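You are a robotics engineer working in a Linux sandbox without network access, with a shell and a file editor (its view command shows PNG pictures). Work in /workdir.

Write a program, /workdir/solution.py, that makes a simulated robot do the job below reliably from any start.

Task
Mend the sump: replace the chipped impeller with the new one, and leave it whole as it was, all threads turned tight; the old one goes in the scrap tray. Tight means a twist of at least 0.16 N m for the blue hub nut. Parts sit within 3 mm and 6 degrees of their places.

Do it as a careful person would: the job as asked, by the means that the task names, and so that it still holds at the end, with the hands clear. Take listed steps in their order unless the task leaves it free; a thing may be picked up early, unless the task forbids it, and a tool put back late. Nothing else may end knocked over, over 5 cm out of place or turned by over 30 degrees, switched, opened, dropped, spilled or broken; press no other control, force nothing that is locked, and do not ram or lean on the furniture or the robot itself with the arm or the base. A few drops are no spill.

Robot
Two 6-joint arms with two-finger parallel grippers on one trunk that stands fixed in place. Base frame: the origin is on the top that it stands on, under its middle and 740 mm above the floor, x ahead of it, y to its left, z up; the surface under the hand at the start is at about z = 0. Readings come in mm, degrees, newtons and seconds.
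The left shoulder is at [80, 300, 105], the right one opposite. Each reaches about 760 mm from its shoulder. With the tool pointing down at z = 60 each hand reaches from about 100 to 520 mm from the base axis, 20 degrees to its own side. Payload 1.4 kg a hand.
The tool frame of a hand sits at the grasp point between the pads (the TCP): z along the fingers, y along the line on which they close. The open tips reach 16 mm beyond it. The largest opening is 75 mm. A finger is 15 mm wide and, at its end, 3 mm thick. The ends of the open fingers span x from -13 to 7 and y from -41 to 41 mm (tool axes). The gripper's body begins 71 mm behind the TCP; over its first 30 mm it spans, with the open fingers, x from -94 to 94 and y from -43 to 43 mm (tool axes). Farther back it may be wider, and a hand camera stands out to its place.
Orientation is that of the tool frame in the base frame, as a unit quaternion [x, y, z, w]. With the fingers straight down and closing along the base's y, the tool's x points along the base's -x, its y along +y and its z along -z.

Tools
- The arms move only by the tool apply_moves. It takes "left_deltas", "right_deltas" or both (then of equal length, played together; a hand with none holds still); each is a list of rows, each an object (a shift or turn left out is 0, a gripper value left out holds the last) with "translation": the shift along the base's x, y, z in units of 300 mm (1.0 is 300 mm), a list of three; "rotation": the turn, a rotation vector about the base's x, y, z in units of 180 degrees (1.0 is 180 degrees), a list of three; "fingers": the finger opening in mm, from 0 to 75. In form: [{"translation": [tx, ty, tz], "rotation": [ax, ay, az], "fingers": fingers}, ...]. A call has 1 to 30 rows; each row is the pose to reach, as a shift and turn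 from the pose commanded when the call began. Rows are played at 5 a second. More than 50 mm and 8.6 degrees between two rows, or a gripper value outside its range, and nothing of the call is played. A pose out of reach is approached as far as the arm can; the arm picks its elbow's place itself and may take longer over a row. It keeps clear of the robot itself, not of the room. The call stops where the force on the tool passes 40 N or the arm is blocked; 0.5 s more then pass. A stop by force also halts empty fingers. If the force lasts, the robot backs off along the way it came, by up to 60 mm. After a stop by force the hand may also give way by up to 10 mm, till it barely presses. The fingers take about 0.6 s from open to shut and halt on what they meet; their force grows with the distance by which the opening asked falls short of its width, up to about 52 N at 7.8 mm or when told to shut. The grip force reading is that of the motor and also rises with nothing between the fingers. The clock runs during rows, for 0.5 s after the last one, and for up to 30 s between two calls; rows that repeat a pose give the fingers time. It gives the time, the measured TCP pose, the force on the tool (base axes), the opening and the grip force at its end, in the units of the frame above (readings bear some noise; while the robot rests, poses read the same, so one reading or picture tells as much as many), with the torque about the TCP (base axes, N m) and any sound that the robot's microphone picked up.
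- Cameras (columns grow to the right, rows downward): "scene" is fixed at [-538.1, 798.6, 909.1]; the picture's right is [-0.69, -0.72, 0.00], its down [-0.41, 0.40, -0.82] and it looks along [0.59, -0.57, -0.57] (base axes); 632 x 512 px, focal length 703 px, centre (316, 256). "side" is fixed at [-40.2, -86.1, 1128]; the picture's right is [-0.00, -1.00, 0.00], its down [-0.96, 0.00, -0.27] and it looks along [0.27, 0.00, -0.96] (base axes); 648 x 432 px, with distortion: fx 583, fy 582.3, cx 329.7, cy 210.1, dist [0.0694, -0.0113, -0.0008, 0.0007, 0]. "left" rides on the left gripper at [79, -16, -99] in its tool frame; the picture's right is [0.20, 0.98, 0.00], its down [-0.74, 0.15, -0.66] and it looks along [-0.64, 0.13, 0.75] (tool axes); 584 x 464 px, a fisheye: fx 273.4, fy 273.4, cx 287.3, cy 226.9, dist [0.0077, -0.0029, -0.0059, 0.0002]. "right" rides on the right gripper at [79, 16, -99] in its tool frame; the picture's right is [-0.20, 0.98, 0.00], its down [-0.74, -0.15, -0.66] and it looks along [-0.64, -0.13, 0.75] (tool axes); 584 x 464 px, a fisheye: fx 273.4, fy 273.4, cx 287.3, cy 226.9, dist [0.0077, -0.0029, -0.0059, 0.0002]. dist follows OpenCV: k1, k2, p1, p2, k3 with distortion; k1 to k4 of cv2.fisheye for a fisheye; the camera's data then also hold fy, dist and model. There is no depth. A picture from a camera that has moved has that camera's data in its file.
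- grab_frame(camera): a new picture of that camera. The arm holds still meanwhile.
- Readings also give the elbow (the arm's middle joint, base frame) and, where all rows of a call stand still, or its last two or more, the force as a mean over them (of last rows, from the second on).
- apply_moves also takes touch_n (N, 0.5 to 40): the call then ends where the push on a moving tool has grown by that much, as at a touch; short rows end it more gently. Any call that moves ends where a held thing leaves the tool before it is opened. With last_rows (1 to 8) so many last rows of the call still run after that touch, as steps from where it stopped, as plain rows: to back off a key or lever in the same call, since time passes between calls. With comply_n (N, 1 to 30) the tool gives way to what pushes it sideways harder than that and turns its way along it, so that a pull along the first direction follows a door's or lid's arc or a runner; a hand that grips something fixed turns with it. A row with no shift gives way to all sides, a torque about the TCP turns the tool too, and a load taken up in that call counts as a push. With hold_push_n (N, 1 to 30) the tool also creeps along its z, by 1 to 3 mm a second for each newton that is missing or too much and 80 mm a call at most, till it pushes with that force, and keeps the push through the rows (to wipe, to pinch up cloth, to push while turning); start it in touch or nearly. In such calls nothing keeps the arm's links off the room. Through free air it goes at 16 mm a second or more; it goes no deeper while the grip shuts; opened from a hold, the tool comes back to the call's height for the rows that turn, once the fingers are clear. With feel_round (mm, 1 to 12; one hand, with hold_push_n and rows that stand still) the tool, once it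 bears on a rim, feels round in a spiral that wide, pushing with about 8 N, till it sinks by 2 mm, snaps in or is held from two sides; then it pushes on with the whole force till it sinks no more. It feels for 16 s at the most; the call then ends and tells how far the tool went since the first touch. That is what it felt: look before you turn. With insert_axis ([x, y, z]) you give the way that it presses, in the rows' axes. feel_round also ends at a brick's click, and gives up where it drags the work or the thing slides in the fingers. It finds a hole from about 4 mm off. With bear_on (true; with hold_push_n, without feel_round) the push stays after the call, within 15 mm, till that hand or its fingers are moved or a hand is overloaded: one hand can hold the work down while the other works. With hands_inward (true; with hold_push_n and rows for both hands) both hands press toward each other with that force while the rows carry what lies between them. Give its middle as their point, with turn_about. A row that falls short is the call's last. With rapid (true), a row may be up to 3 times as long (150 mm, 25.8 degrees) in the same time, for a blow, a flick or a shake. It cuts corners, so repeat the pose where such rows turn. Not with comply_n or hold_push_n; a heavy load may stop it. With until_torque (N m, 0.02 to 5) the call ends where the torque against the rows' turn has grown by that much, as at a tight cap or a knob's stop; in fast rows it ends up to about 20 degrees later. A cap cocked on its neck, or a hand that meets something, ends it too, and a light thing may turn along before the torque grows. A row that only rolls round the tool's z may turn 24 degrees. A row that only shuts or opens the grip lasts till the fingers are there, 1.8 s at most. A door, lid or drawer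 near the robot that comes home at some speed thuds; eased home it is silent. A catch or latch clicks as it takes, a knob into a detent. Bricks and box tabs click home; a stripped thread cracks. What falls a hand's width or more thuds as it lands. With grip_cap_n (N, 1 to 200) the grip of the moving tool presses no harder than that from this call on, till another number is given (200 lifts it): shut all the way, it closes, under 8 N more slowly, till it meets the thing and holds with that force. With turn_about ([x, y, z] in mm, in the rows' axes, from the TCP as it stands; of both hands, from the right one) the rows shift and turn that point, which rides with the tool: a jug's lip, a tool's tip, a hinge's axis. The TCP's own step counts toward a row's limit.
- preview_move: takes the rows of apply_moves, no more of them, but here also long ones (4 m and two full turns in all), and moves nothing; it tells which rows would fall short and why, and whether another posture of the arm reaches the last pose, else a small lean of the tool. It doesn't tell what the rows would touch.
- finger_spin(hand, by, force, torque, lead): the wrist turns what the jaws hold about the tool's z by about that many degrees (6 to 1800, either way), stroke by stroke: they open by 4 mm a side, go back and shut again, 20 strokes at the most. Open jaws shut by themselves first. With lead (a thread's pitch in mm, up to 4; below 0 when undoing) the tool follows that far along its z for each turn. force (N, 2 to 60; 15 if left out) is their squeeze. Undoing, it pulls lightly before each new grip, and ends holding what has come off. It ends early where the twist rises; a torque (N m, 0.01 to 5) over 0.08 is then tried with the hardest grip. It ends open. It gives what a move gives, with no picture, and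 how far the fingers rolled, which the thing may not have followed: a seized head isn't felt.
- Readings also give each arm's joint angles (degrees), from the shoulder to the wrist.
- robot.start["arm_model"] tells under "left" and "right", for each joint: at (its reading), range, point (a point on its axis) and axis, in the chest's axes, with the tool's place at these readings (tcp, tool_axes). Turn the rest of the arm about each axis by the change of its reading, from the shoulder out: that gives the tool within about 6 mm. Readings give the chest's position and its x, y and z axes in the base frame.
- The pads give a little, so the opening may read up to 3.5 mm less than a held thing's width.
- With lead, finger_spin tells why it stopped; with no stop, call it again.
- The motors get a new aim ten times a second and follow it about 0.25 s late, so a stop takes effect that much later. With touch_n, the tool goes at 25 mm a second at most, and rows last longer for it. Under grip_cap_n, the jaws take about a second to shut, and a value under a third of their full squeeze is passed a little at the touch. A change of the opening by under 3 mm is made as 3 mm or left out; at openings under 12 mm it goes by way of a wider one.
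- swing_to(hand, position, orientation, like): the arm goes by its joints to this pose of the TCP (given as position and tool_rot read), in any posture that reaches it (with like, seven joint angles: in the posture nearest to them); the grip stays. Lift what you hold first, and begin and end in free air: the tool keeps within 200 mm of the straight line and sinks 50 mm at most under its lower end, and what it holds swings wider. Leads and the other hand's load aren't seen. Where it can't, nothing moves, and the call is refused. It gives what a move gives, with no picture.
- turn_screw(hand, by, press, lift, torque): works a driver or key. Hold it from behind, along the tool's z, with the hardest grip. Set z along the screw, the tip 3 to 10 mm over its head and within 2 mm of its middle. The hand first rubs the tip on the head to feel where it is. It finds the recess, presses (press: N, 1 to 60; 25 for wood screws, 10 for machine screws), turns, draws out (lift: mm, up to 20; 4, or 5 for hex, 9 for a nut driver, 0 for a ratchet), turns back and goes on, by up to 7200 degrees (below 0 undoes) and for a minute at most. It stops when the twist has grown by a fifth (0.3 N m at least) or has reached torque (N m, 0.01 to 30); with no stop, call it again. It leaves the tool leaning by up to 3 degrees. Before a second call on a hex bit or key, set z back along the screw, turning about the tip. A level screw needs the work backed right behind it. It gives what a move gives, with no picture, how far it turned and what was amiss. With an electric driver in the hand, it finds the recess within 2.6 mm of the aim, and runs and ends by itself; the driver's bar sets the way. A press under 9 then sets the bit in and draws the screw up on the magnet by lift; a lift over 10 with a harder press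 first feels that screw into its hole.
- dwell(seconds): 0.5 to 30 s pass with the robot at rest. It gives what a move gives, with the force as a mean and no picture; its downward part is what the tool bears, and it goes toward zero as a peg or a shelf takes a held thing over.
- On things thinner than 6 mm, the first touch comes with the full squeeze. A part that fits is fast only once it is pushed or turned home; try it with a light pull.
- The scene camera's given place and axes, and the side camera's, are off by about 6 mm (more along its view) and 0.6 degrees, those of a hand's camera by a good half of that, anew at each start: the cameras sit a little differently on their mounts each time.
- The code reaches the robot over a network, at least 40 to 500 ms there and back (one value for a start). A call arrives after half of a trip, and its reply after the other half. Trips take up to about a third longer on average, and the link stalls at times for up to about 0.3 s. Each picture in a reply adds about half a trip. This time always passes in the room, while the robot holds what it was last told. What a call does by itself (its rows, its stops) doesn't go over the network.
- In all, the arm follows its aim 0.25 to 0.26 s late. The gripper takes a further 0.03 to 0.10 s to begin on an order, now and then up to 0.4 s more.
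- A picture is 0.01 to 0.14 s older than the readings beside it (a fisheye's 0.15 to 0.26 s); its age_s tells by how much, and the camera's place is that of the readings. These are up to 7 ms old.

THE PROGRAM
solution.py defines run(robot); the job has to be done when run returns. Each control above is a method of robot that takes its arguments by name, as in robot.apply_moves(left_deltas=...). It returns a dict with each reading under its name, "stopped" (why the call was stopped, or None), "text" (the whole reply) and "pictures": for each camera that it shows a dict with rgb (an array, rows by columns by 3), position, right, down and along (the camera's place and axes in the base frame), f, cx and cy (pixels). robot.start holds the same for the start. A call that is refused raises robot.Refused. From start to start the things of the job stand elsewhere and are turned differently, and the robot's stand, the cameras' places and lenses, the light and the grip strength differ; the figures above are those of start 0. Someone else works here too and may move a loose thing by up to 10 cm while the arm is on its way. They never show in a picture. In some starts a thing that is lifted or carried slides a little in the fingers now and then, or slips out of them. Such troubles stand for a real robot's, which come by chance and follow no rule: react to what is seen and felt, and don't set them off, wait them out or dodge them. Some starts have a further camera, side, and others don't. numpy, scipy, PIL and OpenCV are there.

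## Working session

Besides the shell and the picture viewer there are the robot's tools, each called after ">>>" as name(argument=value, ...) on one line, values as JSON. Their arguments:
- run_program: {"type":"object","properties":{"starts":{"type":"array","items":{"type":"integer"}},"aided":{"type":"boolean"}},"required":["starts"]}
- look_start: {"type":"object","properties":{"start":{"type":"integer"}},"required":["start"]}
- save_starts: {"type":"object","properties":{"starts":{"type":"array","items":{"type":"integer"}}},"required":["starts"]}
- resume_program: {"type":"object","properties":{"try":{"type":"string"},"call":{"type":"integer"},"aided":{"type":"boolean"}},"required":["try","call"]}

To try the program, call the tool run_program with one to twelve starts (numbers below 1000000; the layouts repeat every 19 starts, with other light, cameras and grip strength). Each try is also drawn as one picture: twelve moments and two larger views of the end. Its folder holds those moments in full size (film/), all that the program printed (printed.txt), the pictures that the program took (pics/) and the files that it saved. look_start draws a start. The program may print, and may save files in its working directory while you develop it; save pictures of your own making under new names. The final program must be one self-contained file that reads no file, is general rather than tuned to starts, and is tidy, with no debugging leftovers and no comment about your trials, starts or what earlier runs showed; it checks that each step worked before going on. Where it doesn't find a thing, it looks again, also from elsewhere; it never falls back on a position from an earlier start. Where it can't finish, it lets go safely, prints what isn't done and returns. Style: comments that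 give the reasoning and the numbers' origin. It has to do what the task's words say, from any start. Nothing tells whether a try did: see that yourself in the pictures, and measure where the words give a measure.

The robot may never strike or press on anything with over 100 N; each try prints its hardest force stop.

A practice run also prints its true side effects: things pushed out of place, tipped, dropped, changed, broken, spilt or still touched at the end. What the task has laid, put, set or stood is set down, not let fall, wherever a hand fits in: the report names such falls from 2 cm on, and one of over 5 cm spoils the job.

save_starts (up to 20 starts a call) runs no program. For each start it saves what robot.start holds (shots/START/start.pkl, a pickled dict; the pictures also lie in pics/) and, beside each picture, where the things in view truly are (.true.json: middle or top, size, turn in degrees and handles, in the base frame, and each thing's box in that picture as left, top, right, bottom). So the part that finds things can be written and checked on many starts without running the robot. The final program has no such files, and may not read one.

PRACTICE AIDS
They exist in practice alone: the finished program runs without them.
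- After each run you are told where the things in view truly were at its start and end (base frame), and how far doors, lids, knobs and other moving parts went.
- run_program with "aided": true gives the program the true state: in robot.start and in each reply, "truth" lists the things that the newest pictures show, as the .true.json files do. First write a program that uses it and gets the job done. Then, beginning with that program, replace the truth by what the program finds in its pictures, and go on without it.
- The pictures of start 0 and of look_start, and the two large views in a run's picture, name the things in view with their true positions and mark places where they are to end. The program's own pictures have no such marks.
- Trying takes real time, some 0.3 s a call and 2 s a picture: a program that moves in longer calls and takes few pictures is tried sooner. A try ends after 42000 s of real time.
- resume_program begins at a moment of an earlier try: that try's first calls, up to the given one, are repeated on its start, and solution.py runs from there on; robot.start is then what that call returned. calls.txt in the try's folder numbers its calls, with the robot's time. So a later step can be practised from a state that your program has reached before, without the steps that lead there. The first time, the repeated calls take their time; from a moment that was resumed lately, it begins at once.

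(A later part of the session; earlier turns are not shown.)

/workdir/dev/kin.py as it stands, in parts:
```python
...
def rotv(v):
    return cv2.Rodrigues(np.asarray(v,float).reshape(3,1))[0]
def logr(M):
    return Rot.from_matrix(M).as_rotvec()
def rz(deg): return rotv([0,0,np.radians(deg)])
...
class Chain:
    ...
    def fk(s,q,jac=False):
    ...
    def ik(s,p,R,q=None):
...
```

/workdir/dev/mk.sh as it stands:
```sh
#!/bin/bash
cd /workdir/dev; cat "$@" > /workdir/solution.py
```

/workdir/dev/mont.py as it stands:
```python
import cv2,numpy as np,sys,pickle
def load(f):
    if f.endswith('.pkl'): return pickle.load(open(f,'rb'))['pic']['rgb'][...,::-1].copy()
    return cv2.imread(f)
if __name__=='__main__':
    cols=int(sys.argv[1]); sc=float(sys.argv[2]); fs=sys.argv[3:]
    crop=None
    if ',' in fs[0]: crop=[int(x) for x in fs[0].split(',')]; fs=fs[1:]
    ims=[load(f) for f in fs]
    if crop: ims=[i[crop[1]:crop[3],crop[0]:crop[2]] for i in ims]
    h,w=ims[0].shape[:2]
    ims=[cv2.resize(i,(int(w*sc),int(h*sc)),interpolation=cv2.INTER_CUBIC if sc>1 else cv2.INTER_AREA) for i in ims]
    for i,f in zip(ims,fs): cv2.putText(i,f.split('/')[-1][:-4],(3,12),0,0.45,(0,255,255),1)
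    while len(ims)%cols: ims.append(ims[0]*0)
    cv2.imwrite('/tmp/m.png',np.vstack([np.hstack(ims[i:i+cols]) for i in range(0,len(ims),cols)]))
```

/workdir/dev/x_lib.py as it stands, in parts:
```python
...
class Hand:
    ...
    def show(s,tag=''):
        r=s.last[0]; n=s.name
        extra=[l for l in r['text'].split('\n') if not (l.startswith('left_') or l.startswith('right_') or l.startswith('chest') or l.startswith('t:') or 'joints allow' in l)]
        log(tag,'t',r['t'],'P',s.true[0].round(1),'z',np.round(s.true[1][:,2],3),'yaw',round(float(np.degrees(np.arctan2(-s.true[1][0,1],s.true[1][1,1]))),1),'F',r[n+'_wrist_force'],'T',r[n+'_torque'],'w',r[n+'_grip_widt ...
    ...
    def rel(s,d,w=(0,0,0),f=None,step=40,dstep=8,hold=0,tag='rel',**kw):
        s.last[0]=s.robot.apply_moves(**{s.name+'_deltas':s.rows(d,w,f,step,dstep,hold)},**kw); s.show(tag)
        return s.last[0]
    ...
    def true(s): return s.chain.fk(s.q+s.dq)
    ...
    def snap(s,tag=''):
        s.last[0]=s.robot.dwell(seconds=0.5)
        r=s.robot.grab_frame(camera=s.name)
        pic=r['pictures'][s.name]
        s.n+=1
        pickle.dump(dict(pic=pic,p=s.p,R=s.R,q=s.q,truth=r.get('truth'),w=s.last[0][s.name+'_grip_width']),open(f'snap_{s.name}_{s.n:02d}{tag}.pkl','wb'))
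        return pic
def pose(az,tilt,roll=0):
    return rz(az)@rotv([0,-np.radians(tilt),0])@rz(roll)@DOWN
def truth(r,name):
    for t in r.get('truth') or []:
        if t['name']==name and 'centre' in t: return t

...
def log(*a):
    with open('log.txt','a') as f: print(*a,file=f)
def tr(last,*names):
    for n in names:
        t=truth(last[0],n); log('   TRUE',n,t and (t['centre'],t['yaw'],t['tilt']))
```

```bash
cd /workdir; python3 - <<'E'
import pickle,glob,numpy as np
np.set_printoptions(suppress=True,linewidth=200,precision=1,floatmode='fixed',sign=' ')
ds=sorted(glob.glob('runs/*'))[-2:]; print(ds)
A,B=[pickle.load(open(d+'/rec.pkl','rb')) for d in ds]
for i in range(1,len(A)):
    if i<33 or i>49: print(A[i][0]-A[i-1][0],A[i][0]-A[i][1],'|',B[i][0]-B[i][1])
E
```

```text
['runs/006_start0', 'runs/006_start15']
[ 2.0  2.0  2.0  2.0  2.0  2.0] [ 0.2  0.5  0.3  0.3  0.3  0.3] | [ 0.3  0.4  0.1  0.2  0.3  0.4]
[-0.3 -0.3 -0.3 -0.3 -0.3 -0.3] [ 0.2 -0.0  0.1 -0.2  0.2  0.1] | [ 0.1 -0.2 -0.1 -0.1  0.1  0.1]
[-0.3 -0.3 -0.3 -0.3 -0.3 -0.3] [ 0.0 -0.3 -0.2 -0.2 -0.1 -0.1] | [-0.1 -0.4 -0.1 -0.3 -0.2 -0.2]
[-0.3 -0.3 -0.3 -0.3 -0.3 -0.3] [-0.1 -0.1 -0.4 -0.3 -0.3 -0.2] | [-0.0 -0.4 -0.2 -0.4 -0.1 -0.3]
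[-0.3 -0.3 -0.3 -0.3 -0.3 -0.3] [-0.3 -0.0 -0.5 -0.1 -0.3 -0.1] | [ 0.1 -0.4 -0.0 -0.3 -0.1  0.1]
[-0.3 -0.3 -0.3 -0.3 -0.3 -0.3] [-0.3 -0.1 -0.5 -0.1 -0.5 -0.2] | [-0.0 -0.2 -0.3 -0.3 -0.2 -0.1]
[-0.3 -0.3 -0.3 -0.3 -0.3 -0.3] [-0.2 -0.2 -0.4 -0.3 -0.3 -0.3] | [-0.2 -0.2 -0.3 -0.2 -0.4 -0.4]
[-0.3 -0.3 -0.3 -0.3 -0.3 -0.3] [-0.1 -0.1 -0.4  0.0 -0.1  0.0] | [-0.3 -0.4  0.1 -0.4 -0.2 -0.1]
[-0.3 -0.3 -0.3 -0.3 -0.3 -0.3] [-0.2 -0.1 -0.6 -0.3 -0.3 -0.3] | [-0.4 -0.1 -0.2 -0.1 -0.3 -0.3]
[-1.6 -1.6 -1.6 -1.6 -1.6 -1.6] [-0.2 -0.2 -0.3 -0.4 -0.2  0.0] | [-0.2 -0.1 -0.5 -0.2 -0.3 -0.1]
[ 0.3  0.3  0.3  0.3  0.3  0.3] [-0.1  0.3 -0.3  0.0  0.1  0.2] | [-0.0  0.2 -0.2  0.1 -0.1  0.2]
[ 0.3  0.3  0.3  0.3  0.3  0.3] [ 0.1  0.4  0.0  0.2  0.3  0.3] | [ 0.2  0.1 -0.0  0.1  0.2  0.5]
[ 0.3  0.3  0.3  0.3  0.3  0.3] [ 0.2  0.5  0.2  0.0  0.2  0.1] | [ 0.4  0.2  0.2  0.3  0.5  0.3]
[ 0.3  0.3  0.3  0.3  0.3  0.3] [ 0.2  0.5  0.1  0.2  0.3  0.3] | [ 0.4 -0.1  0.3  0.0  0.5  0.5]
[ 0.3  0.3  0.3  0.3  0.3  0.3] [ 0.0  0.4  0.0  0.3  0.2  0.0] | [ 0.4  0.1  0.1  0.1  0.4  0.2]
[ 0.3  0.3  0.3  0.3  0.3  0.3] [ 0.0  0.3  0.0  0.4  0.3  0.2] | [ 0.2  0.3  0.1  0.4  0.3  0.3]
[ 0.3  0.3  0.3  0.3  0.3  0.3] [ 0.3  0.3  0.1  0.3  0.4  0.0] | [ 0.2 -0.1  0.3 -0.1  0.4  0.4]
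[-0.0  3.5 -2.9  3.5 -1.6 -0.7] [ 0.2  0.5 -0.7  0.6 -0.0 -0.1] | [ 0.2  0.1 -0.2  0.3 -0.2 -0.2]
[ 2.5 -4.3  3.2 -7.4  3.5  0.9] [ 0.2 -0.3  0.4 -0.8  0.4  0.0] | [ 0.1 -0.6  0.7 -0.6  0.1 -0.1]
[-4.0  3.0 -2.0  3.4 -5.0 -1.1] [-0.1  0.4 -0.3  0.2 -0.2 -0.2] | [-0.3  0.2 -0.2  0.0 -0.1 -0.0]
[-1.0 -4.2  3.6 -1.4  2.8  4.6] [ 0.1 -0.5  0.2 -0.1  0.3  0.6] | [-0.3 -0.4  0.5 -0.4  0.3  0.2]
[ 6.1  3.7 -1.7 -0.0 -2.6 -0.1] [ 0.3  0.8 -1.3  0.1 -0.2  0.2] | [ 0.3 -0.2 -0.1  0.0 -0.4 -0.2]
[-3.6 -4.9  0.7  4.0  3.6 -0.4] [-0.1  0.2 -0.3  0.3  0.3  0.0] | [-0.4 -0.4  0.3  0.3  0.4 -0.1]
[-3.8  3.3 -1.3 -5.7  0.2 -0.5] [-0.2  0.5 -0.7 -0.3  0.3  0.0] | [-0.3 -0.1 -0.2 -0.1  0.2  0.1]
[ 4.4 -2.1  3.0  3.6 -1.0 -0.8] [ 0.7 -0.0  0.1  0.4 -0.3 -0.1] | [ 0.4 -0.6  0.4  0.4 -0.1  0.1]
[-3.6  4.5 -1.3  2.2 -2.6  0.4] [ 0.0  0.2 -0.5  0.4 -0.2  0.4] | [-0.2  0.2 -0.2  0.7 -0.3  0.1]
[ 0.3 -5.9  1.4  0.6  5.5 -2.6] [ 0.3 -0.5  0.2  0.2  0.2 -0.0] | [ 0.2 -0.3  0.5  0.1  0.6 -0.2]
[ 0.7 -0.6 -1.7 -1.1 -0.3 -1.5] [ 0.2 -0.5 -0.0 -0.2 -0.2 -0.3] | [ 0.1 -0.6 -0.0 -0.1  0.0 -0.6]
[-0.5  5.1  1.3  2.0 -5.5  1.6] [-0.3  0.1  0.4  0.1 -0.4  0.1] | [-0.2  0.2  0.3  0.2 -0.4  0.2]
[ 5.4 -1.7 -1.7 -7.5  4.2  3.5] [ 0.4 -0.3 -0.3 -0.2  0.3  0.6] | [ 0.3 -0.2 -0.5 -0.2  0.3  0.5]
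[-0.5  3.7  0.6  1.8  0.8 -5.7] [ 0.1  0.2  0.3  0.2  0.5 -0.2] | [ 0.1  0.4 -0.3  0.6  0.2 -0.5]
[ 0.0  0.0  0.0  0.0  0.0  0.0] [ 0.1  0.2  0.3  0.2  0.4 -0.2] | [-0.0  0.3 -0.3  0.6  0.2 -0.5]
[ 0.3  0.3  0.3  0.3  0.3  0.3] [ 0.2  0.2  0.0  0.4  0.3  0.3] | [ 0.2 -0.2  0.5  0.2  0.3  0.2]
[ 2.6 -3.6  2.5 -2.8 -1.1 -1.6] [ 0.2 -0.3  0.1 -0.0 -0.1 -0.3] | [ 0.7 -0.3  0.4 -0.2  0.0 -0.0]
[-1.1  0.9 -3.4 -1.3 -0.9  0.8] [-0.2  0.4 -0.4 -0.3 -0.3  0.1] | [-0.4 -0.3 -0.1 -0.1 -0.2  0.1]
[-4.7  3.6 -0.1  5.8  3.1  0.1] [ 0.3  0.4 -0.2  0.0  0.4  0.7] | [-0.2  0.2 -0.2  0.1  0.3  0.3]
[ 6.1 -0.0  3.4 -3.1 -0.9 -1.9] [ 0.7  0.2  0.2 -0.3 -0.2  0.2] | [ 0.2  0.1  0.2 -0.2 -0.3 -0.4]
[ 1.0 -3.1 -4.4 -2.1 -2.3  4.5] [ 0.6 -0.2 -0.5 -0.1 -0.3  0.6] | [ 0.4 -0.1 -0.2 -0.2 -0.0  0.6]
[-2.4 -0.9  1.0  2.8  3.3 -2.5] [-0.0 -0.0  0.1  0.2  0.2 -0.2] | [-0.1 -0.1  0.3  0.0  0.3  0.1]
[-0.9  5.7  2.8 -0.4 -1.7 -0.7] [ 0.1  0.4  0.3 -0.2 -0.0  0.0] | [-0.2  0.3  0.2 -0.1 -0.2 -0.3]
[-3.8 -5.1 -3.5 -0.4 -1.1  1.7] [-0.0 -0.3 -0.1 -0.4 -0.3  0.4] | [-0.2 -0.4 -0.2 -0.2 -0.5  0.1]
[ 6.9  4.6  4.1  3.6  2.3  2.7] [ 0.5  0.1  0.6 -0.3  0.3  0.4] | [ 0.2  0.1  0.4  0.1  0.3  0.1]
[-2.3 -2.2 -5.7 -2.2 -3.1 -6.3] [-0.1 -0.3  0.0 -0.4 -0.1 -0.2] | [-0.5 -0.3 -0.0 -0.1 -0.5 -0.4]
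[-1.5  2.3  1.7  2.2  2.5  0.1] [-0.4 -0.2  0.7 -0.1  0.3 -0.1] | [-0.5  0.2  0.3  0.1  0.2 -0.2]
[ 3.7 -3.1  0.0  0.6 -3.2  4.7] [ 0.0 -0.5  0.5  0.1 -0.1  0.3] | [ 0.2 -0.2  0.3  0.3 -0.2  0.3]
[-6.2 -0.1 -0.5 -0.0  2.1  1.9] [-0.5 -0.4 -0.0  0.2  0.2  0.1] | [ 0.0 -0.2 -0.1 -0.0  0.2  0.6]
[ 3.5  2.4  2.3 -4.3  0.0 -0.3] [ 0.5  0.2  0.4 -0.4  0.2  0.1] | [ 0.2  0.6  0.1 -0.3  0.1 -0.2]
[ 0.0  0.0  0.0  0.0  0.0  0.0] [ 0.3  0.2  0.3 -0.4  0.2  0.1] | [ 0.2  0.6  0.0 -0.3  0.2 -0.2]
```

```bash
cd /workdir
cd dev; cat >> x_lib.py <<'E'
class Hand(Hand):
    cmd=None
    def read_of(s,p,R,q=None):
        q=s.chain.ik(np.array(p,float),R,s.q+s.dq if q is None else q); return s.chain.fk(q-s.dq),q
    def path(s,poses,f=None,tag='path',**kw):
        if s.cmd is None: s.cmd=s.chain.fk(s.q)
        rows=[]; q=None
        for p,R in poses:
            (a,B),q=s.read_of(p,R,q)
            rows.append({'translation':list((a-s.cmd[0])/300),'rotation':list(logr(B@s.cmd[1].T)/np.pi)})
            if f is not None: rows[-1]['fingers']=f
        r=s.last[0]=s.robot.apply_moves(**{s.name+'_deltas':rows},**kw); s.show(tag)
        s.cmd=None if r['stopped'] or 'out of reach' in r['text'] else (a,B)
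        return r
    def now(s):
        if s.cmd is None: s.cmd=s.chain.fk(s.q)
        return s.chain.fk(s.chain.ik(*s.cmd,s.q)+s.dq)
    def go(s,p,R=None,step=30,dstep=7,hold=0,tag='go',**kw):
        p0,R0=s.now(); R=R0 if R is None else R; d=np.array(p)-p0; w=logr(R@R0.T)
        n=int(max(np.linalg.norm(d)/step,np.degrees(np.linalg.norm(w))/dstep))+1
        return s.path([(p0+d*min(i+1,n)/n,rotv(w*min(i+1,n)/n)@R0) for i in range(n+hold)],tag=tag,**kw)
    def grip(s,f,**kw):
        s.last[0]=s.robot.apply_moves(**{s.name+'_deltas':[{'fingers':f}]*2},**kw); s.show('grip')
    def settle(s,tol=.5):
        p,R=s.now()
        for i in range(5):
            a,B=s.true; d=p-a; w=logr(R@B.T)
            if np.linalg.norm(d)<tol: break
            s.rel(d*.8,w*.6,tag='settle')
    def turn(s,c,a,dz=0,dstep=7.5,tag='turn',**kw):
        p0,R0=s.now(); n=int(abs(a)/dstep)+1; c=np.array([c[0],c[1],0.])
        return s.path([(c+rz(a*t)@(p0-c)+[0,0,dz*t],rz(a*t)@R0) for t in (np.arange(n)+1)/n],tag=tag,**kw)
E
cat > e5.py <<'E'
def run(robot):
    last=[robot.start]; L=Hand(robot,'left',last); az=-47; c=[283,60]
    L.go([340,280,190],pose(0,15))
    L.go([283,60,170],pose(az,8,-60))
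    L.go([283,60,150],pose(az,0,-60),f=55)
    L.go([283,60,133]); L.settle(); z=133
    for i in range(10):
        L.grip(0,grip_cap_n=20)
        L.turn(c,120,dz=1); z+=1; tr(last,'blue hub nut','spare spray arm')
        if i in(0,3): L.snap()
        L.go([283,60,z+5],step=1.5); tr(last,'blue hub nut')
        if L.true[0][2]>z+3.5 and truth(last[0],'blue hub nut')['centre'][2]>z-8+3: break
        L.go([283,60,z]); L.grip(50); L.turn(c,-120)
    L.snap()
E
./mk.sh kin.py x_st0.py x_lib.py e5.py
```

```text
(no output)
```

>>> run_program(starts=[0], aided=true)

```text
start 0: the program ran to its end; ended at 153 s after 75 calls; force stops 0; side effects: none; picture: runs/007_start0/film.png
truly, at the start (base frame, mm): new impeller middle [83.0, 150.0, 11.0], turned 133.0 degrees; filter screen middle [283.0, 60.0, 83.0], turned -90.0 degrees; spare spray arm middle [283.0, 60.0, 104.0], turned -90.0 degrees; blue hub nut middle [283.0, 60.0, 125.0], turned -90.0 degrees; scrap tray top [314.0, -146.0, 4.0], turned 109.0 degrees; sump leaflet middle [506.0, -240.0, 133.0], turned -89.0 degrees; white key cap middle [348.0, 450.0, 14.0], turned -95.0 degrees; scrap tray middle [314.0, -146.0, 13.0], turned -71.0 degrees; purple key cap middle [348.0, 510.0, 14.0], turned -85.0 degrees; panel fascia middle [233.0, 475.0, 21.0], turned -92.0 degrees; thumb nut middle [418.0, 540.0, 8.0], turned -90.0 degrees; red key cap middle [348.0, 570.0, 14.0], turned -100.0 degrees; thumb nut middle [418.0, 610.0, 8.0], turned -90.0 degrees; green key cap middle [348.0, 630.0, 14.0], turned -80.0 degrees; grey bonnet middle [173.0, -600.0, 30.0], turned -90.0 degrees
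truly, at the end (base frame, mm): new impeller middle [83.0, 150.0, 11.0], turned 133.0 degrees; filter screen middle [283.0, 60.0, 83.0], turned -90.0 degrees; spare spray arm middle [283.0, 60.0, 104.0], turned -90.0 degrees; blue hub nut middle [283.0, 60.0, 131.0], turned 21.0 degrees; scrap tray top [314.0, -146.0, 4.0], turned 109.0 degrees; sump leaflet middle [506.0, -240.0, 133.0], turned -89.0 degrees; scrap tray middle [314.0, -146.0, 13.0], turned -71.0 degrees; grey bonnet middle [173.0, -600.0, 30.0], turned -90.0 degrees; white key cap middle [348.0, 450.0, 14.0], turned -95.0 degrees; panel fascia middle [233.0, 475.0, 21.0], turned -92.0 degrees
```

```bash
cd /workdir; d=$(ls -d runs/* | tail -1); echo $d; sed 's/ q \[.*\] \(None\|[a-z]\)/ \1/; s/z \[[^]]*\]//' $d/log.txt
```

```text
runs/007_start0
go t 1.4 P [340.3 281.5 189.3]  yaw -0.3 F [2.2, 0.0, 0.1] T [-0.03, -0.02, -0.03] w 74.9 0.0 None []
go t 5.4 P [283.9  61.8 170.2]  yaw -106.3 F [-3.2, 5.7, -5.0] T [-0.11, -0.03, -0.04] w 74.9 0.1 None []
go t 6.4 P [283.1  61.1 151.3]  yaw -106.8 F [-3.1, 5.1, -4.1] T [-0.06, -0.04, 0.01] w 55.0 0.1 None []
go t 7.3 P [282.8  61.7 133.6]  yaw -106.9 F [-0.9, -0.5, 1.1] T [0.03, -0.03, 0.05] w 55.0 0.1 None []
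settle t 8.2 P [282.4  61.3 133.6]  yaw -107.0 F [-0.5, 0.2, -0.5] T [0.0, -0.02, 0.0] w 55.0 0.0 None []
settle t 9.0 P [283.   58.5 133.2]  yaw -107.1 F [-0.8, 0.1, 0.9] T [0.02, 0.01, 0.03] w 55.0 0.1 None []
settle t 9.9 P [283.5  58.9 132.7]  yaw -107.0 F [-0.3, -1.4, 0.4] T [0.04, -0.03, 0.02] w 55.0 0.0 None []
settle t 10.7 P [282.1  59.8 131.4]  yaw -107.1 F [-3.0, 4.0, -2.1] T [-0.01, 0.02, -0.02] w 55.0 0.0 None []
settle t 11.6 P [282.7  61.  133.3]  yaw -107.0 F [-2.2, 2.6, -1.5] T [-0.02, -0.03, 0.02] w 55.0 0.1 None []
grip t 13.9 P [282.3  60.9 133. ]  yaw -106.7 F [-0.5, -0.9, 0.4] T [0.02, -0.09, 0.07] w 32.8 19.2 None []
turn t 18.0 P [282.4  61.3 133.6]  yaw 12.2 F [5.7, -5.2, 3.0] T [0.11, 0.11, -0.09] w 32.8 19.8 None []
   TRUE blue hub nut ([283.0, 60.0, 126.0], 27.0, 0)
   TRUE spare spray arm ([283.0, 60.0, 104.0], -90.0, 0)
go t 20.8 P [281.6  61.4 133.7]  yaw 12.5 F [-3.8, 2.7, -5.5] T [-0.16, 0.01, -0.06] w 32.8 19.8 None []
   TRUE blue hub nut ([283.0, 60.0, 126.0], 27.0, 0)
go t 21.6 P [282.4  61.5 133.2]  yaw 12.6 F [0.6, -1.2, 0.9] T [-0.02, -0.02, -0.04] w 32.8 20.3 None []
grip t 22.9 P [282.3  60.8 133.6]  yaw 12.5 F [-0.2, 0.4, -0.5] T [0.03, -0.02, -0.05] w 49.9 0.0 None []
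turn t 27.1 P [285.   60.5 133.8]  yaw -106.4 F [-1.4, 4.1, -2.4] T [-0.07, 0.05, 0.03] w 49.9 0.1 None []
grip t 29.1 P [282.4  61.6 133.4]  yaw -106.5 F [1.0, -1.2, 1.3] T [0.06, 0.01, -0.03] w 32.8 19.9 None []
turn t 33.2 P [280.3  60.8 133.5]  yaw 12.1 F [-1.3, 2.6, -1.4] T [-0.45, -0.05, -0.08] w 32.8 19.8 None []
   TRUE blue hub nut ([283.0, 60.0, 126.0], 146.0, 0)
   TRUE spare spray arm ([283.0, 60.0, 104.0], -90.0, 0)
go t 34.6 P [280.6  61.6 133.6]  yaw 12.3 F [-4.1, 2.0, -6.5] T [-0.25, -0.03, -0.06] w 32.8 19.6 None []
   TRUE blue hub nut ([283.0, 60.0, 126.0], 146.0, 0)
go t 35.5 P [280.6  60.8 133.5]  yaw 12.4 F [0.0, -0.1, -0.4] T [-0.12, -0.04, -0.11] w 32.8 18.9 None []
grip t 36.7 P [283.   58.8 133.8]  yaw 12.9 F [1.6, -1.6, 1.4] T [-0.02, 0.08, -0.01] w 49.5 0.0 None []
turn t 40.8 P [284.5  59.9 133.4]  yaw -106.6 F [2.3, -2.0, 1.0] T [0.04, 0.02, 0.05] w 49.5 0.0 None []
grip t 42.6 P [282.   61.2 134.1]  yaw -106.7 F [1.5, -1.2, 1.6] T [0.04, 0.1, 0.01] w 32.8 16.5 None []
turn t 46.7 P [280.7  61.1 134. ]  yaw 12.3 F [2.4, -1.3, 1.3] T [-0.32, -0.04, -0.1] w 32.8 16.2 None []
   TRUE blue hub nut ([283.0, 60.0, 127.0], -95.0, 0)
   TRUE spare spray arm ([283.0, 60.0, 104.0], -90.0, 0)
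go t 48.1 P [280.6  61.5 134.3]  yaw 12.5 F [-2.1, 0.9, -4.8] T [-0.18, -0.11, -0.1] w 32.8 15.8 None []
   TRUE blue hub nut ([283.0, 60.0, 127.0], -95.0, 0)
go t 49.0 P [280.9  61.2 133.9]  yaw 12.5 F [0.4, -0.4, 0.7] T [-0.02, 0.03, -0.05] w 32.8 16.1 None []
grip t 50.2 P [282.1  60.5 133.8]  yaw 12.6 F [2.3, -2.9, 3.0] T [0.05, 0.06, -0.03] w 49.9 0.2 None []
turn t 54.2 P [284.4  60.3 136.1]  yaw -106.4 F [2.7, -3.9, 2.7] T [0.03, 0.07, 0.06] w 49.9 0.0 None []
grip t 56.3 P [281.4  61.  135.8]  yaw -106.6 F [3.7, -3.7, 3.0] T [-0.03, 0.07, -0.04] w 32.8 19.8 None []
turn t 60.4 P [280.7  60.9 136.1]  yaw 12.1 F [4.1, -2.6, 1.9] T [-0.4, -0.05, -0.1] w 32.8 20.2 None []
   TRUE blue hub nut ([283.0, 60.0, 127.0], 24.0, 0)
   TRUE spare spray arm ([283.0, 60.0, 104.0], -90.0, 0)
go t 63.2 P [280.5  61.5 136. ]  yaw 12.5 F [-4.9, 3.9, -7.2] T [-0.27, -0.17, -0.02] w 32.8 20.6 None []
   TRUE blue hub nut ([283.0, 60.0, 127.0], 25.0, 0)
go t 64.0 P [280.6  61.  136. ]  yaw 12.5 F [1.5, -1.3, 0.7] T [-0.15, -0.09, -0.04] w 32.8 20.3 None []
grip t 65.2 P [282.9  59.9 136.7]  yaw 12.5 F [0.4, -0.4, 2.0] T [0.03, 0.06, -0.03] w 49.9 0.1 None []
turn t 69.4 P [284.7  60.  137.4]  yaw -106.5 F [4.9, -4.8, 2.3] T [0.01, 0.08, 0.05] w 49.9 0.0 None []
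grip t 71.4 P [282.1  61.6 136.7]  yaw -106.6 F [-0.8, 0.1, -0.7] T [-0.05, -0.07, 0.01] w 32.8 16.5 None []
turn t 75.6 P [281.1  61.3 136.8]  yaw 12.2 F [-0.8, 1.9, 0.1] T [-0.4, -0.11, -0.09] w 32.8 16.2 None []
   TRUE blue hub nut ([283.0, 60.0, 128.0], 144.0, 0)
   TRUE spare spray arm ([283.0, 60.0, 104.0], -90.0, 0)
go t 77.0 P [280.6  61.1 136.8]  yaw 12.4 F [-2.1, 1.0, -5.3] T [-0.23, -0.06, -0.05] w 32.8 15.9 None []
   TRUE blue hub nut ([283.0, 60.0, 128.0], 144.0, 0)
go t 77.9 P [280.6  61.1 136.4]  yaw 12.4 F [1.9, -1.1, 2.0] T [0.05, 0.05, -0.07] w 32.8 16.0 None []
grip t 79.3 P [280.6  61.1 136.1]  yaw 12.4 F [0.3, -0.6, 0.3] T [-0.02, 0.07, -0.07] w 49.9 0.1 None []
turn t 83.4 P [284.7  60.  137.5]  yaw -106.5 F [0.1, 1.3, 0.6] T [0.03, 0.04, 0.07] w 49.9 0.0 None []
grip t 85.4 P [281.7  61.2 137. ]  yaw -106.8 F [2.0, -1.8, 1.2] T [0.03, 0.13, 0.04] w 33.1 16.0 None []
turn t 89.5 P [280.8  61.1 137.1]  yaw 12.2 F [2.0, -2.2, 0.4] T [-0.3, -0.07, -0.07] w 32.8 20.7 None []
   TRUE blue hub nut ([283.0, 60.0, 129.0], -97.0, 0)
   TRUE spare spray arm ([283.0, 60.0, 104.0], -90.0, 0)
go t 90.9 P [280.2  61.6 137.7]  yaw 12.3 F [-3.9, 3.4, -6.1] T [-0.23, -0.02, -0.05] w 32.8 20.0 None []
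   TRUE blue hub nut ([283.0, 60.0, 129.0], -97.0, 0)
go t 91.8 P [280.4  60.6 137.6]  yaw 12.3 F [0.1, 0.5, -1.0] T [-0.14, -0.04, -0.06] w 32.8 20.3 None []
grip t 93.0 P [282.3  59.7 138.2]  yaw 13.0 F [1.4, -1.1, 0.7] T [0.02, 0.06, -0.03] w 49.9 0.0 None []
turn t 97.0 P [285.3  60.2 138.5]  yaw -106.3 F [-1.5, 2.8, -1.7] T [0.01, -0.03, 0.06] w 49.9 0.1 None []
grip t 98.9 P [281.7  61.6 138.8]  yaw -106.5 F [-0.9, 2.0, 0.1] T [-0.07, 0.07, -0.01] w 33.1 16.3 None []
turn t 102.9 P [280.3  60.6 138.8]  yaw 12.4 F [4.9, -4.5, 3.2] T [-0.06, 0.15, -0.06] w 32.8 19.7 None []
   TRUE blue hub nut ([283.0, 60.0, 129.0], 23.0, 0)
   TRUE spare spray arm ([283.0, 60.0, 104.0], -90.0, 0)
go t 104.4 P [280.4  61.3 138.8]  yaw 12.4 F [-3.0, 2.0, -6.2] T [-0.23, 0.01, -0.06] w 32.8 19.8 None []
   TRUE blue hub nut ([283.0, 60.0, 129.0], 23.0, 0)
go t 105.2 P [280.5  61.2 138.4]  yaw 12.5 F [1.5, -1.3, 0.5] T [-0.04, -0.04, -0.08] w 32.8 19.4 None []
grip t 106.4 P [281.   60.8 139.1]  yaw 12.4 F [-0.5, 0.0, -0.5] T [0.03, 0.06, 0.03] w 49.9 0.0 None []
turn t 110.5 P [284.4  60.8 139.5]  yaw -106.3 F [2.6, -3.7, 2.6] T [0.0, -0.05, 0.03] w 49.9 0.1 None []
grip t 112.5 P [282.   61.3 139.7]  yaw -106.7 F [0.2, 0.4, 0.4] T [-0.01, 0.06, 0.05] w 33.1 16.2 None []
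turn t 116.7 P [280.7  61.  139.1]  yaw 12.4 F [-2.3, 0.0, -2.0] T [-0.05, -0.02, -0.01] w 33.1 16.3 None []
   TRUE blue hub nut ([283.0, 60.0, 130.0], 142.0, 0)
   TRUE spare spray arm ([283.0, 60.0, 104.0], -90.0, 0)
go t 118.1 P [280.8  61.6 139.4]  yaw 12.6 F [-3.1, 2.0, -5.4] T [-0.08, -0.06, -0.01] w 33.1 16.0 None []
   TRUE blue hub nut ([283.0, 60.0, 130.0], 143.0, 0)
go t 119.0 P [280.7  60.9 138.9]  yaw 12.5 F [0.8, -0.5, -0.5] T [-0.05, -0.02, 0.01] w 33.1 15.8 None []
grip t 120.2 P [282.5  59.3 139.6]  yaw 12.5 F [1.2, -1.7, 0.7] T [0.01, 0.03, 0.04] w 49.9 0.0 None []
turn t 124.4 P [283.9  60.5 140.7]  yaw -106.4 F [-3.6, 5.1, -3.7] T [0.0, -0.07, 0.08] w 49.9 0.0 None []
grip t 126.4 P [281.8  61.4 141.3]  yaw -106.6 F [-0.6, 0.1, 0.9] T [-0.09, -0.09, -0.06] w 33.1 16.2 None []
turn t 130.5 P [281.3  61.  141.4]  yaw 12.2 F [4.3, -5.2, 2.4] T [-0.14, 0.1, -0.11] w 32.8 19.8 None []
   TRUE blue hub nut ([283.0, 60.0, 130.0], -99.0, 0)
   TRUE spare spray arm ([283.0, 60.0, 104.0], -90.0, 0)
go t 132.1 P [280.4  60.9 141.5]  yaw 12.5 F [-1.9, 0.6, -4.8] T [-0.24, -0.06, -0.07] w 32.8 19.9 None []
   TRUE blue hub nut ([283.0, 60.0, 130.0], -98.0, 0)
go t 132.9 P [280.   60.4 141.2]  yaw 12.5 F [-1.3, 2.2, -0.8] T [-0.08, 0.01, -0.07] w 32.8 20.0 None []
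grip t 134.1 P [281.2  60.5 141. ]  yaw 12.6 F [0.6, -1.2, 0.5] T [-0.01, 0.07, -0.1] w 49.9 0.0 None []
turn t 138.2 P [284.7  60.5 141.7]  yaw -106.5 F [2.8, -2.3, 2.5] T [0.01, 0.07, 0.03] w 49.9 0.1 None []
grip t 140.0 P [282.5  62.1 141.8]  yaw -106.5 F [0.0, -1.4, 1.4] T [0.04, 0.05, 0.02] w 33.1 16.6 None []
turn t 144.1 P [280.3  61.  142.3]  yaw 12.4 F [4.3, -3.6, 2.1] T [-0.12, 0.09, -0.06] w 33.1 16.0 None []
   TRUE blue hub nut ([283.0, 60.0, 131.0], 21.0, 0)
   TRUE spare spray arm ([283.0, 60.0, 104.0], -90.0, 0)
go t 145.5 P [280.   61.3 142.3]  yaw 12.4 F [-4.2, 3.2, -1.5] T [-0.14, 0.06, -0.09] w 33.1 16.2 None []
   TRUE blue hub nut ([283.0, 60.0, 131.0], 21.0, 0)
go t 146.3 P [280.3  61.  141.8]  yaw 12.4 F [-0.7, -0.2, -0.3] T [-0.16, -0.04, -0.1] w 33.1 15.9 None []
grip t 147.6 P [280.3  61.  141.8]  yaw 12.4 F [0.5, -1.1, 0.3] T [0.01, 0.06, -0.05] w 49.9 0.1 None []
turn t 151.7 P [284.3  60.  143.2]  yaw -106.5 F [2.7, -2.8, 1.7] T [0.0, 0.08, 0.06] w 49.9 0.0 None []
```

```bash
cd /workdir
tail -4 runs/007_start0/calls.txt; cd dev; cat > e6.py <<'E'
def run(robot):
    last=[robot.start]; L=Hand(robot,'left',last); az=-47; c=[283,60]; z=139
    L.go([283,60,z],pose(az,2,-60))
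    for i in range(10):
        L.grip(0,grip_cap_n=20)
        L.turn(c,120,dz=.6); z+=.6; tr(last,'blue hub nut')
        p=L.true[0]
        L.go([283,60,z+11],step=3); tr(last,'blue hub nut')
        if L.true[0][2]>p[2]+5: break
        L.go([283,60,z]); L.grip(50); L.turn(c,-120)
    L.snap()
    L.go([283,60,165],pose(az,6,60)); L.snap()
    L.go([283-30,60+30,180],pose(az,10,0)); L.snap()
    L.go([330,280,170],pose(0,8,0))
    L.go([330,280,40],pose(0,0,0)); L.snap()
    L.go([330,280,5],touch_n=5,step=3); tr(last,'blue hub nut'); L.snap()
    L.grip(60); L.go([330,280,60]); L.snap(); tr(last,'blue hub nut')
    L.go([300,260,170],pose(0,8,0))
    L.go([283,60,165],pose(az,6,0)); L.snap()
    L.go([283-50,60+50,140],pose(az,6,0)); L.snap()
    L.go([283-50,60+50,170],pose(az,8,0))
E
./mk.sh kin.py x_st0.py x_lib.py e6.py
cat > lg.sh <<'E'
#!/bin/bash
d=$(ls -dt /workdir/runs/* | head -1); echo $d; sed 's/ q \[[^]]*\]//; s/ z \[[^]]*\]//; s/None \[\]//' $d/log.txt
E
chmod +x lg.sh
```

```text
72 147.6 s apply_moves
73 151.7 s apply_moves
74 152.8 s dwell
75 152.9 s grab_frame
```

>>> resume_program(try="007_start0", call=73, aided=true)

```text
start 0: the program ran to its end; ended at 299 s after 79 calls; force stops 0; side effects: none; picture: runs/008_start0/film.png
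truly, at the start (base frame, mm): new impeller middle [83.0, 150.0, 11.0], turned 133.0 degrees; filter screen middle [283.0, 60.0, 83.0], turned -90.0 degrees; spare spray arm middle [283.0, 60.0, 104.0], turned -90.0 degrees; blue hub nut middle [283.0, 60.0, 125.0], turned -90.0 degrees; scrap tray top [314.0, -146.0, 4.0], turned 109.0 degrees; sump leaflet middle [506.0, -240.0, 133.0], turned -89.0 degrees; white key cap middle [348.0, 450.0, 14.0], turned -95.0 degrees; scrap tray middle [314.0, -146.0, 13.0], turned -71.0 degrees; purple key cap middle [348.0, 510.0, 14.0], turned -85.0 degrees; panel fascia middle [233.0, 475.0, 21.0], turned -92.0 degrees; thumb nut middle [418.0, 540.0, 8.0], turned -90.0 degrees; red key cap middle [348.0, 570.0, 14.0], turned -100.0 degrees; thumb nut middle [418.0, 610.0, 8.0], turned -90.0 degrees; green key cap middle [348.0, 630.0, 14.0], turned -80.0 degrees; grey bonnet middle [173.0, -600.0, 30.0], turned -90.0 degrees
truly, at the end (base frame, mm): new impeller middle [83.0, 150.0, 11.0], turned 133.0 degrees; filter screen middle [283.0, 60.0, 83.0], turned -90.0 degrees; spare spray arm middle [283.0, 60.0, 104.0], turned -90.0 degrees; blue hub nut middle [334.0, 277.0, 10.0], turned 2.0 degrees; scrap tray top [314.0, -146.0, 4.0], turned 109.0 degrees; sump leaflet middle [506.0, -240.0, 133.0], turned -89.0 degrees; scrap tray middle [314.0, -146.0, 13.0], turned -71.0 degrees; white key cap middle [348.0, 450.0, 14.0], turned -95.0 degrees; grey bonnet middle [173.0, -600.0, 30.0], turned -90.0 degrees; panel fascia middle [233.0, 475.0, 21.0], turned -92.0 degrees; purple key cap middle [348.0, 510.0, 14.0], turned -85.0 degrees
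```

```bash
/workdir/dev/lg.sh | grep -v '^grip'
```

```text
/workdir/runs/008_start0
go t 152.5 P [282.9  59.7 138.1] yaw -107.0 F [4.1, -6.6, 2.3] T [0.06, 0.01, 0.05] w 49.9 0.1 
turn t 158.6 P [280.6  60.8 137.8] yaw 11.6 F [2.5, -2.3, 1.4] T [-0.3, 0.04, -0.1] w 33.1 20.9 
   TRUE blue hub nut ([283.0, 60.0, 131.0], 140.0, 0)
go t 160.0 P [280.3  61.9 138.5] yaw 11.5 F [-4.4, 5.1, -10.2] T [-0.4, -0.09, -0.02] w 33.1 21.0 
   TRUE blue hub nut ([283.0, 60.0, 131.0], 140.0, 0)
go t 161.0 P [280.8  60.9 137.9] yaw 11.8 F [-2.3, 0.5, 0.0] T [-0.02, -0.03, -0.08] w 33.1 20.4 
turn t 166.2 P [284.   60.4 138.7] yaw -106.6 F [3.2, -3.3, 1.6] T [0.08, 0.0, 0.05] w 49.9 0.0 
turn t 172.2 P [280.6  60.4 139.4] yaw 11.7 F [1.1, -1.5, 1.1] T [-0.43, -0.07, -0.1] w 33.1 20.2 
   TRUE blue hub nut ([283.0, 60.0, 132.0], -100.0, 0)
go t 173.8 P [280.6  61.3 140. ] yaw 12.0 F [-8.8, 5.2, -11.8] T [-0.37, -0.16, 0.04] w 33.1 21.4 
   TRUE blue hub nut ([283.0, 60.0, 132.0], -100.0, 0)
go t 174.7 P [280.7  60.8 139.3] yaw 12.1 F [3.7, -1.9, 2.5] T [-0.01, 0.03, -0.05] w 33.1 20.6 
turn t 180.1 P [283.7  59.5 140. ] yaw -106.9 F [4.1, -5.7, 1.8] T [0.02, 0.07, 0.08] w 50.3 0.1 
turn t 186.2 P [280.6  59.9 140.1] yaw 11.7 F [4.4, -2.5, 2.9] T [-0.33, 0.01, -0.1] w 33.1 20.4 
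   TRUE blue hub nut ([283.0, 60.0, 133.0], 19.0, 0)
go t 187.7 P [280.8  61.7 140.7] yaw 11.9 F [-6.2, 4.4, -11.7] T [-0.32, -0.1, -0.01] w 33.1 21.2 
   TRUE blue hub nut ([283.0, 60.0, 133.0], 20.0, 0)
go t 188.5 P [281.4  60.9 139.9] yaw 12.1 F [6.0, -5.9, 2.6] T [0.07, 0.11, -0.03] w 33.1 20.6 
turn t 193.8 P [284.5  60.4 140.5] yaw -106.7 F [1.6, -2.0, 1.5] T [0.04, 0.01, 0.05] w 50.3 0.0 
turn t 199.9 P [281.7  61.  140.1] yaw 11.8 F [4.3, -4.3, 2.2] T [-0.23, 0.11, -0.11] w 33.1 20.8 
   TRUE blue hub nut ([283.0, 60.0, 133.0], 138.0, 0)
go t 201.3 P [280.1  61.4 141. ] yaw 12.1 F [-3.5, 2.1, -9.3] T [-0.37, -0.1, -0.07] w 33.5 21.3 
   TRUE blue hub nut ([283.0, 60.0, 133.0], 139.0, 0)
go t 202.2 P [280.6  60.  140.1] yaw 12.2 F [6.1, -5.1, 2.0] T [0.12, 0.14, -0.05] w 33.1 21.6 
turn t 207.5 P [284.1  60.5 140.7] yaw -106.9 F [-1.2, 0.8, -0.7] T [0.02, -0.05, 0.07] w 50.3 0.1 
turn t 213.3 P [280.5  60.4 140.5] yaw 11.6 F [0.5, 1.0, -0.2] T [-0.53, -0.09, -0.13] w 33.1 20.6 
   TRUE blue hub nut ([283.0, 60.0, 134.0], -102.0, 0)
go t 214.8 P [279.9  60.8 141.4] yaw 11.9 F [-3.5, 3.9, -10.3] T [-0.39, -0.04, -0.03] w 33.5 22.1 
   TRUE blue hub nut ([283.0, 60.0, 134.0], -102.0, 0)
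go t 215.6 P [280.3  59.9 141. ] yaw 12.2 F [5.3, -4.4, 3.2] T [0.04, 0.12, -0.06] w 33.1 21.5 
turn t 220.9 P [284.   60.  141.2] yaw -106.8 F [0.6, -1.3, 0.1] T [0.0, -0.02, 0.04] w 50.3 0.0 
turn t 227.1 P [280.9  60.9 141.6] yaw 11.8 F [5.6, -3.8, 0.8] T [-0.2, 0.01, -0.07] w 33.1 20.4 
   TRUE blue hub nut ([283.0, 60.0, 134.0], 17.0, 0)
go t 228.6 P [280.2  61.7 142.1] yaw 12.1 F [-2.2, 1.5, -6.0] T [-0.36, -0.06, -0.01] w 33.5 21.5 
   TRUE blue hub nut ([283.0, 60.0, 134.0], 17.0, 0)
go t 229.4 P [280.2  60.3 141.6] yaw 12.2 F [3.1, -2.4, 1.7] T [0.02, 0.1, -0.06] w 33.5 21.3 
turn t 234.7 P [283.4  60.2 141.5] yaw -106.7 F [-2.8, 4.2, -2.2] T [-0.04, 0.02, 0.07] w 50.3 0.0 
turn t 241.0 P [280.4  60.5 142.4] yaw 11.8 F [4.3, -3.7, 2.5] T [-0.2, 0.04, -0.11] w 33.1 20.3 
   TRUE blue hub nut ([283.0, 60.0, 135.0], 136.0, 0)
go t 242.4 P [279.7  61.4 142.6] yaw 11.9 F [-4.5, 3.1, -9.3] T [-0.3, -0.1, -0.05] w 33.5 20.9 
   TRUE blue hub nut ([283.0, 60.0, 135.0], 136.0, 0)
go t 243.3 P [280.7  60.5 142.1] yaw 12.0 F [4.0, -2.8, 3.8] T [0.03, 0.05, -0.07] w 33.5 20.6 
turn t 248.6 P [283.8  60.3 142. ] yaw -107.0 F [-2.0, 4.7, -1.9] T [-0.04, -0.05, 0.05] w 50.3 0.0 
turn t 254.7 P [281.8  61.  141.6] yaw 11.6 F [4.9, -4.1, 1.9] T [-0.36, -0.05, -0.11] w 33.5 20.2 
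   TRUE blue hub nut ([283.0, 60.0, 135.0], -105.0, 0)
go t 256.1 P [280.7  61.5 142.4] yaw 11.6 F [-3.6, 3.4, -8.0] T [-0.32, -0.07, -0.09] w 33.5 21.2 
   TRUE blue hub nut ([283.0, 60.0, 135.0], -105.0, 0)
go t 257.0 P [281.3  60.9 141.9] yaw 11.8 F [2.2, -2.7, 2.6] T [0.01, 0.09, -0.11] w 33.5 19.9 
turn t 262.3 P [283.9  61.  143.6] yaw -106.5 F [3.3, -4.3, 2.2] T [0.01, -0.03, 0.08] w 50.3 0.2 
turn t 268.5 P [281.5  58.7 145.1] yaw 12.3 F [5.2, -4.8, 4.8] T [-0.03, 0.07, -0.02] w 33.1 19.7 
   TRUE blue hub nut ([284.0, 58.0, 138.0], 15.0, 1)
go t 269.9 P [281.4  60.  155. ] yaw 12.5 F [-0.5, 1.1, -0.8] T [-0.03, -0.01, -0.05] w 33.1 19.3 
   TRUE blue hub nut ([283.0, 59.0, 148.0], 15.0, 1)
go t 272.5 P [283.2  60.2 164.8] yaw 12.5 F [2.8, -3.1, 1.6] T [0.04, 0.03, 0.05] w 33.1 19.7 
go t 276.2 P [253.3  90.1 179.2] yaw -46.6 F [4.7, -5.1, 3.4] T [-0.04, -0.01, 0.07] w 33.1 19.7 
go t 279.6 P [327.  278.8 171. ] yaw -1.0 F [-3.0, -0.5, -2.3] T [0.0, -0.05, 0.02] w 33.1 19.1 
go t 281.3 P [330.9 278.7  44.3] yaw -0.3 F [0.0, -1.0, 0.7] T [0.02, 0.05, 0.05] w 33.1 19.5 
go t 285.6 P [329.2 280.   16.5] yaw -0.4 F [0.8, -0.8, -0.2] T [-0.01, 0.04, -0.01] w 33.1 19.2 stopped in row 12 (left hand): the force on the tool changed by as much as was asked; the commanded pose now lies on the row's line, as far along as the tool got ["stopped in row 12 (left hand): the force on the tool changed by as much as was asked; the commanded pose now lies on the row's line, as far along as the tool got"]
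   TRUE blue hub nut ([334.0, 276.0, 11.0], 2.0, 1)
go t 289.3 P [328.7 280.3  54.5] yaw -0.4 F [-0.9, -0.1, -4.2] T [0.02, -0.07, 0.02] w 60.1 0.0 
   TRUE blue hub nut ([334.0, 277.0, 10.0], 2.0, 0)
go t 292.0 P [302.  258.3 165.4] yaw -0.1 F [1.4, 1.2, -2.2] T [-0.06, -0.04, -0.03] w 60.1 0.0 
go t 294.1 P [283.7  61.  164.9] yaw -46.3 F [-4.4, 5.1, -4.7] T [0.01, -0.05, -0.02] w 60.1 0.0 
go t 296.6 P [234.2 111.4 139. ] yaw -46.4 F [2.9, -2.7, 2.6] T [0.07, 0.06, 0.03] w 60.1 0.0 
go t 299.0 P [233.4 110.7 166.5] yaw -46.6 F [-1.6, 2.0, -3.0] T [-0.05, -0.05, -0.01] w 60.1 0.0 
```

```bash
cd /workdir
python3 dev/mont.py 3 2 130,50,440,290 runs/008_start0/snap_left_0[235678].pkl; tail -1 runs/008_start0/calls.txt
```

```text
152 299.0 s apply_moves
```

View /tmp/m.png

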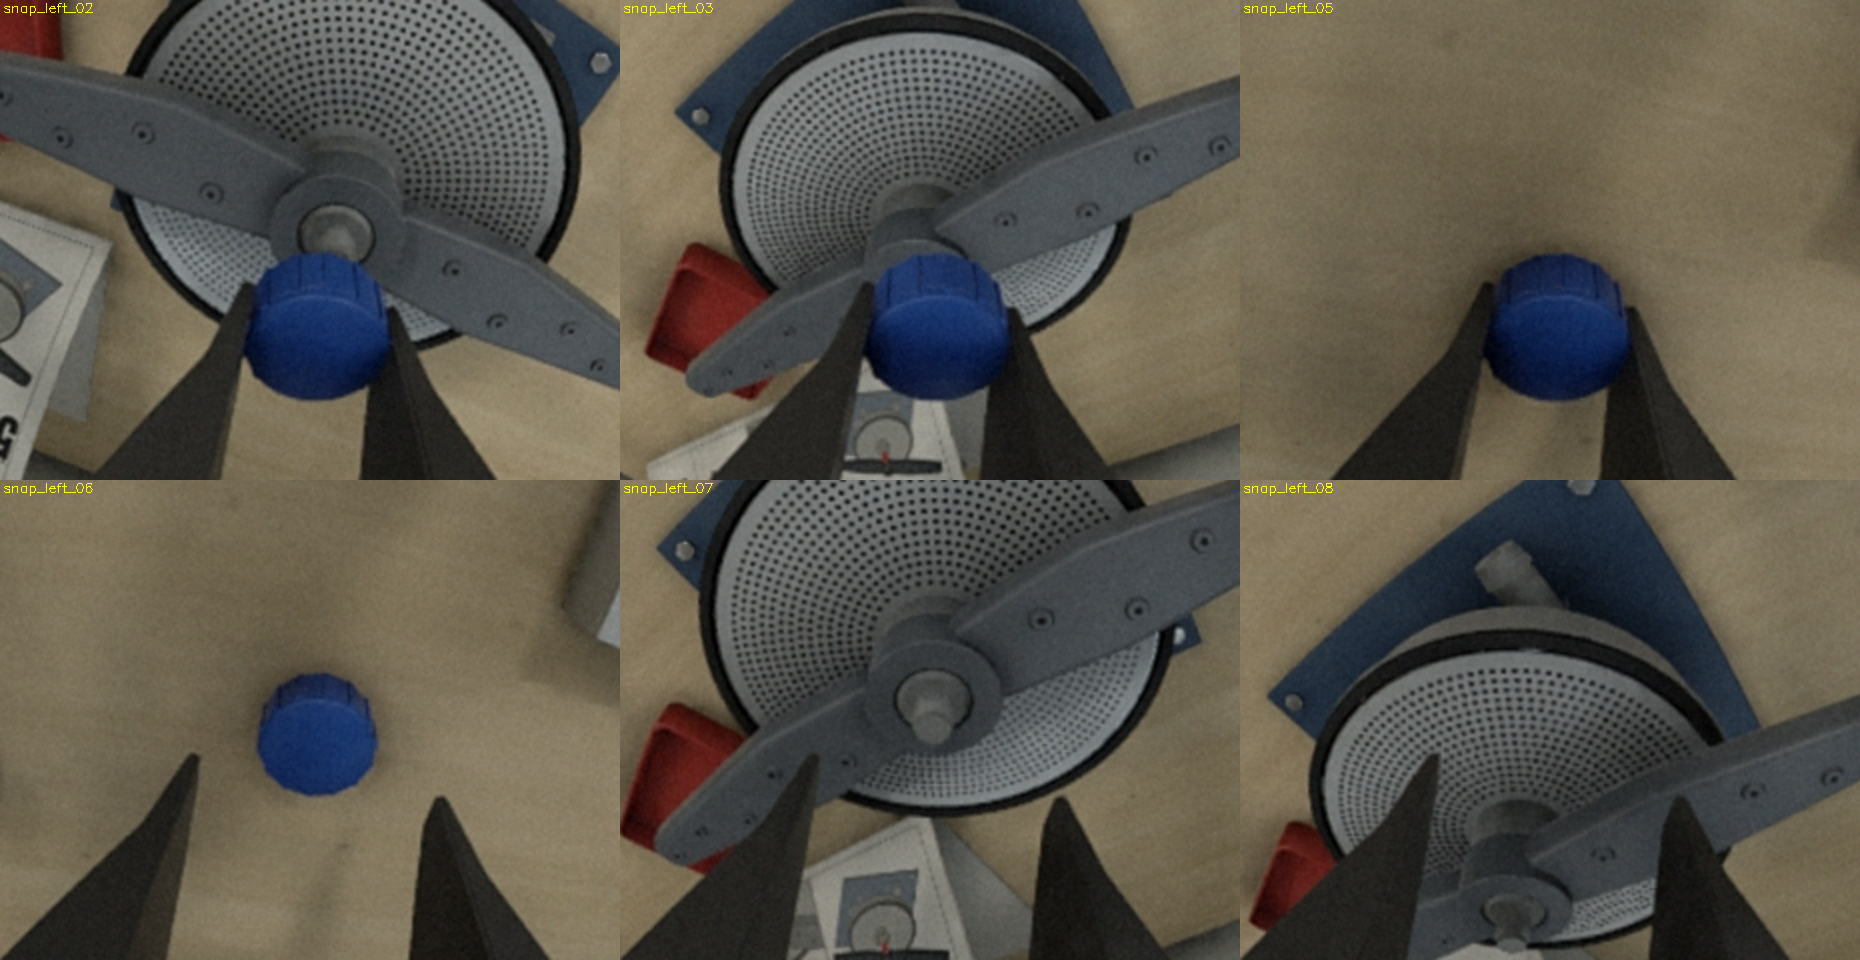

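```bash
cd /workdir/dev; cat > e7.py <<'E'
def run(robot):
    last=[robot.start]; L=Hand(robot,'left',last); az=-47; c=[283,60]
    A=pose(-90,6)
    L.go([283,60,160],A,f=65); L.go([283,60,112]); L.settle(.8); L.snap()
    L.grip(0,grip_cap_n=25); tr(last,'spare spray arm')
    L.go([283,60,160],step=8); tr(last,'spare spray arm'); L.snap()
    L.go([400,200,165],pose(-90,0)@rotv([0,0,0]) if 0 else rotv([0,-.14,0])@A); L.snap()
    L.go([430,200,50],A); L.snap(); tr(last,'spare spray arm')
    L.go([430,200,5],touch_n=6,step=3); tr(last,'spare spray arm')
    L.grip(65); L.go([430,200,70]); L.snap(); tr(last,'spare spray arm')
    L.go([330,200,165],pose(az,8))
    L.go([253,90,165],pose(az,8)); L.snap()
    L.go([283,60,160],pose(az,8)); L.snap()
    L.go([283,60,94]); L.settle(.8); L.snap()
    L.grip(0,grip_cap_n=25); tr(last,'filter screen')
    L.go([283,60,165],step=8); tr(last,'filter screen'); L.snap()
E
./mk.sh kin.py x_st0.py x_lib.py e7.py
```

```text
(no output)
```

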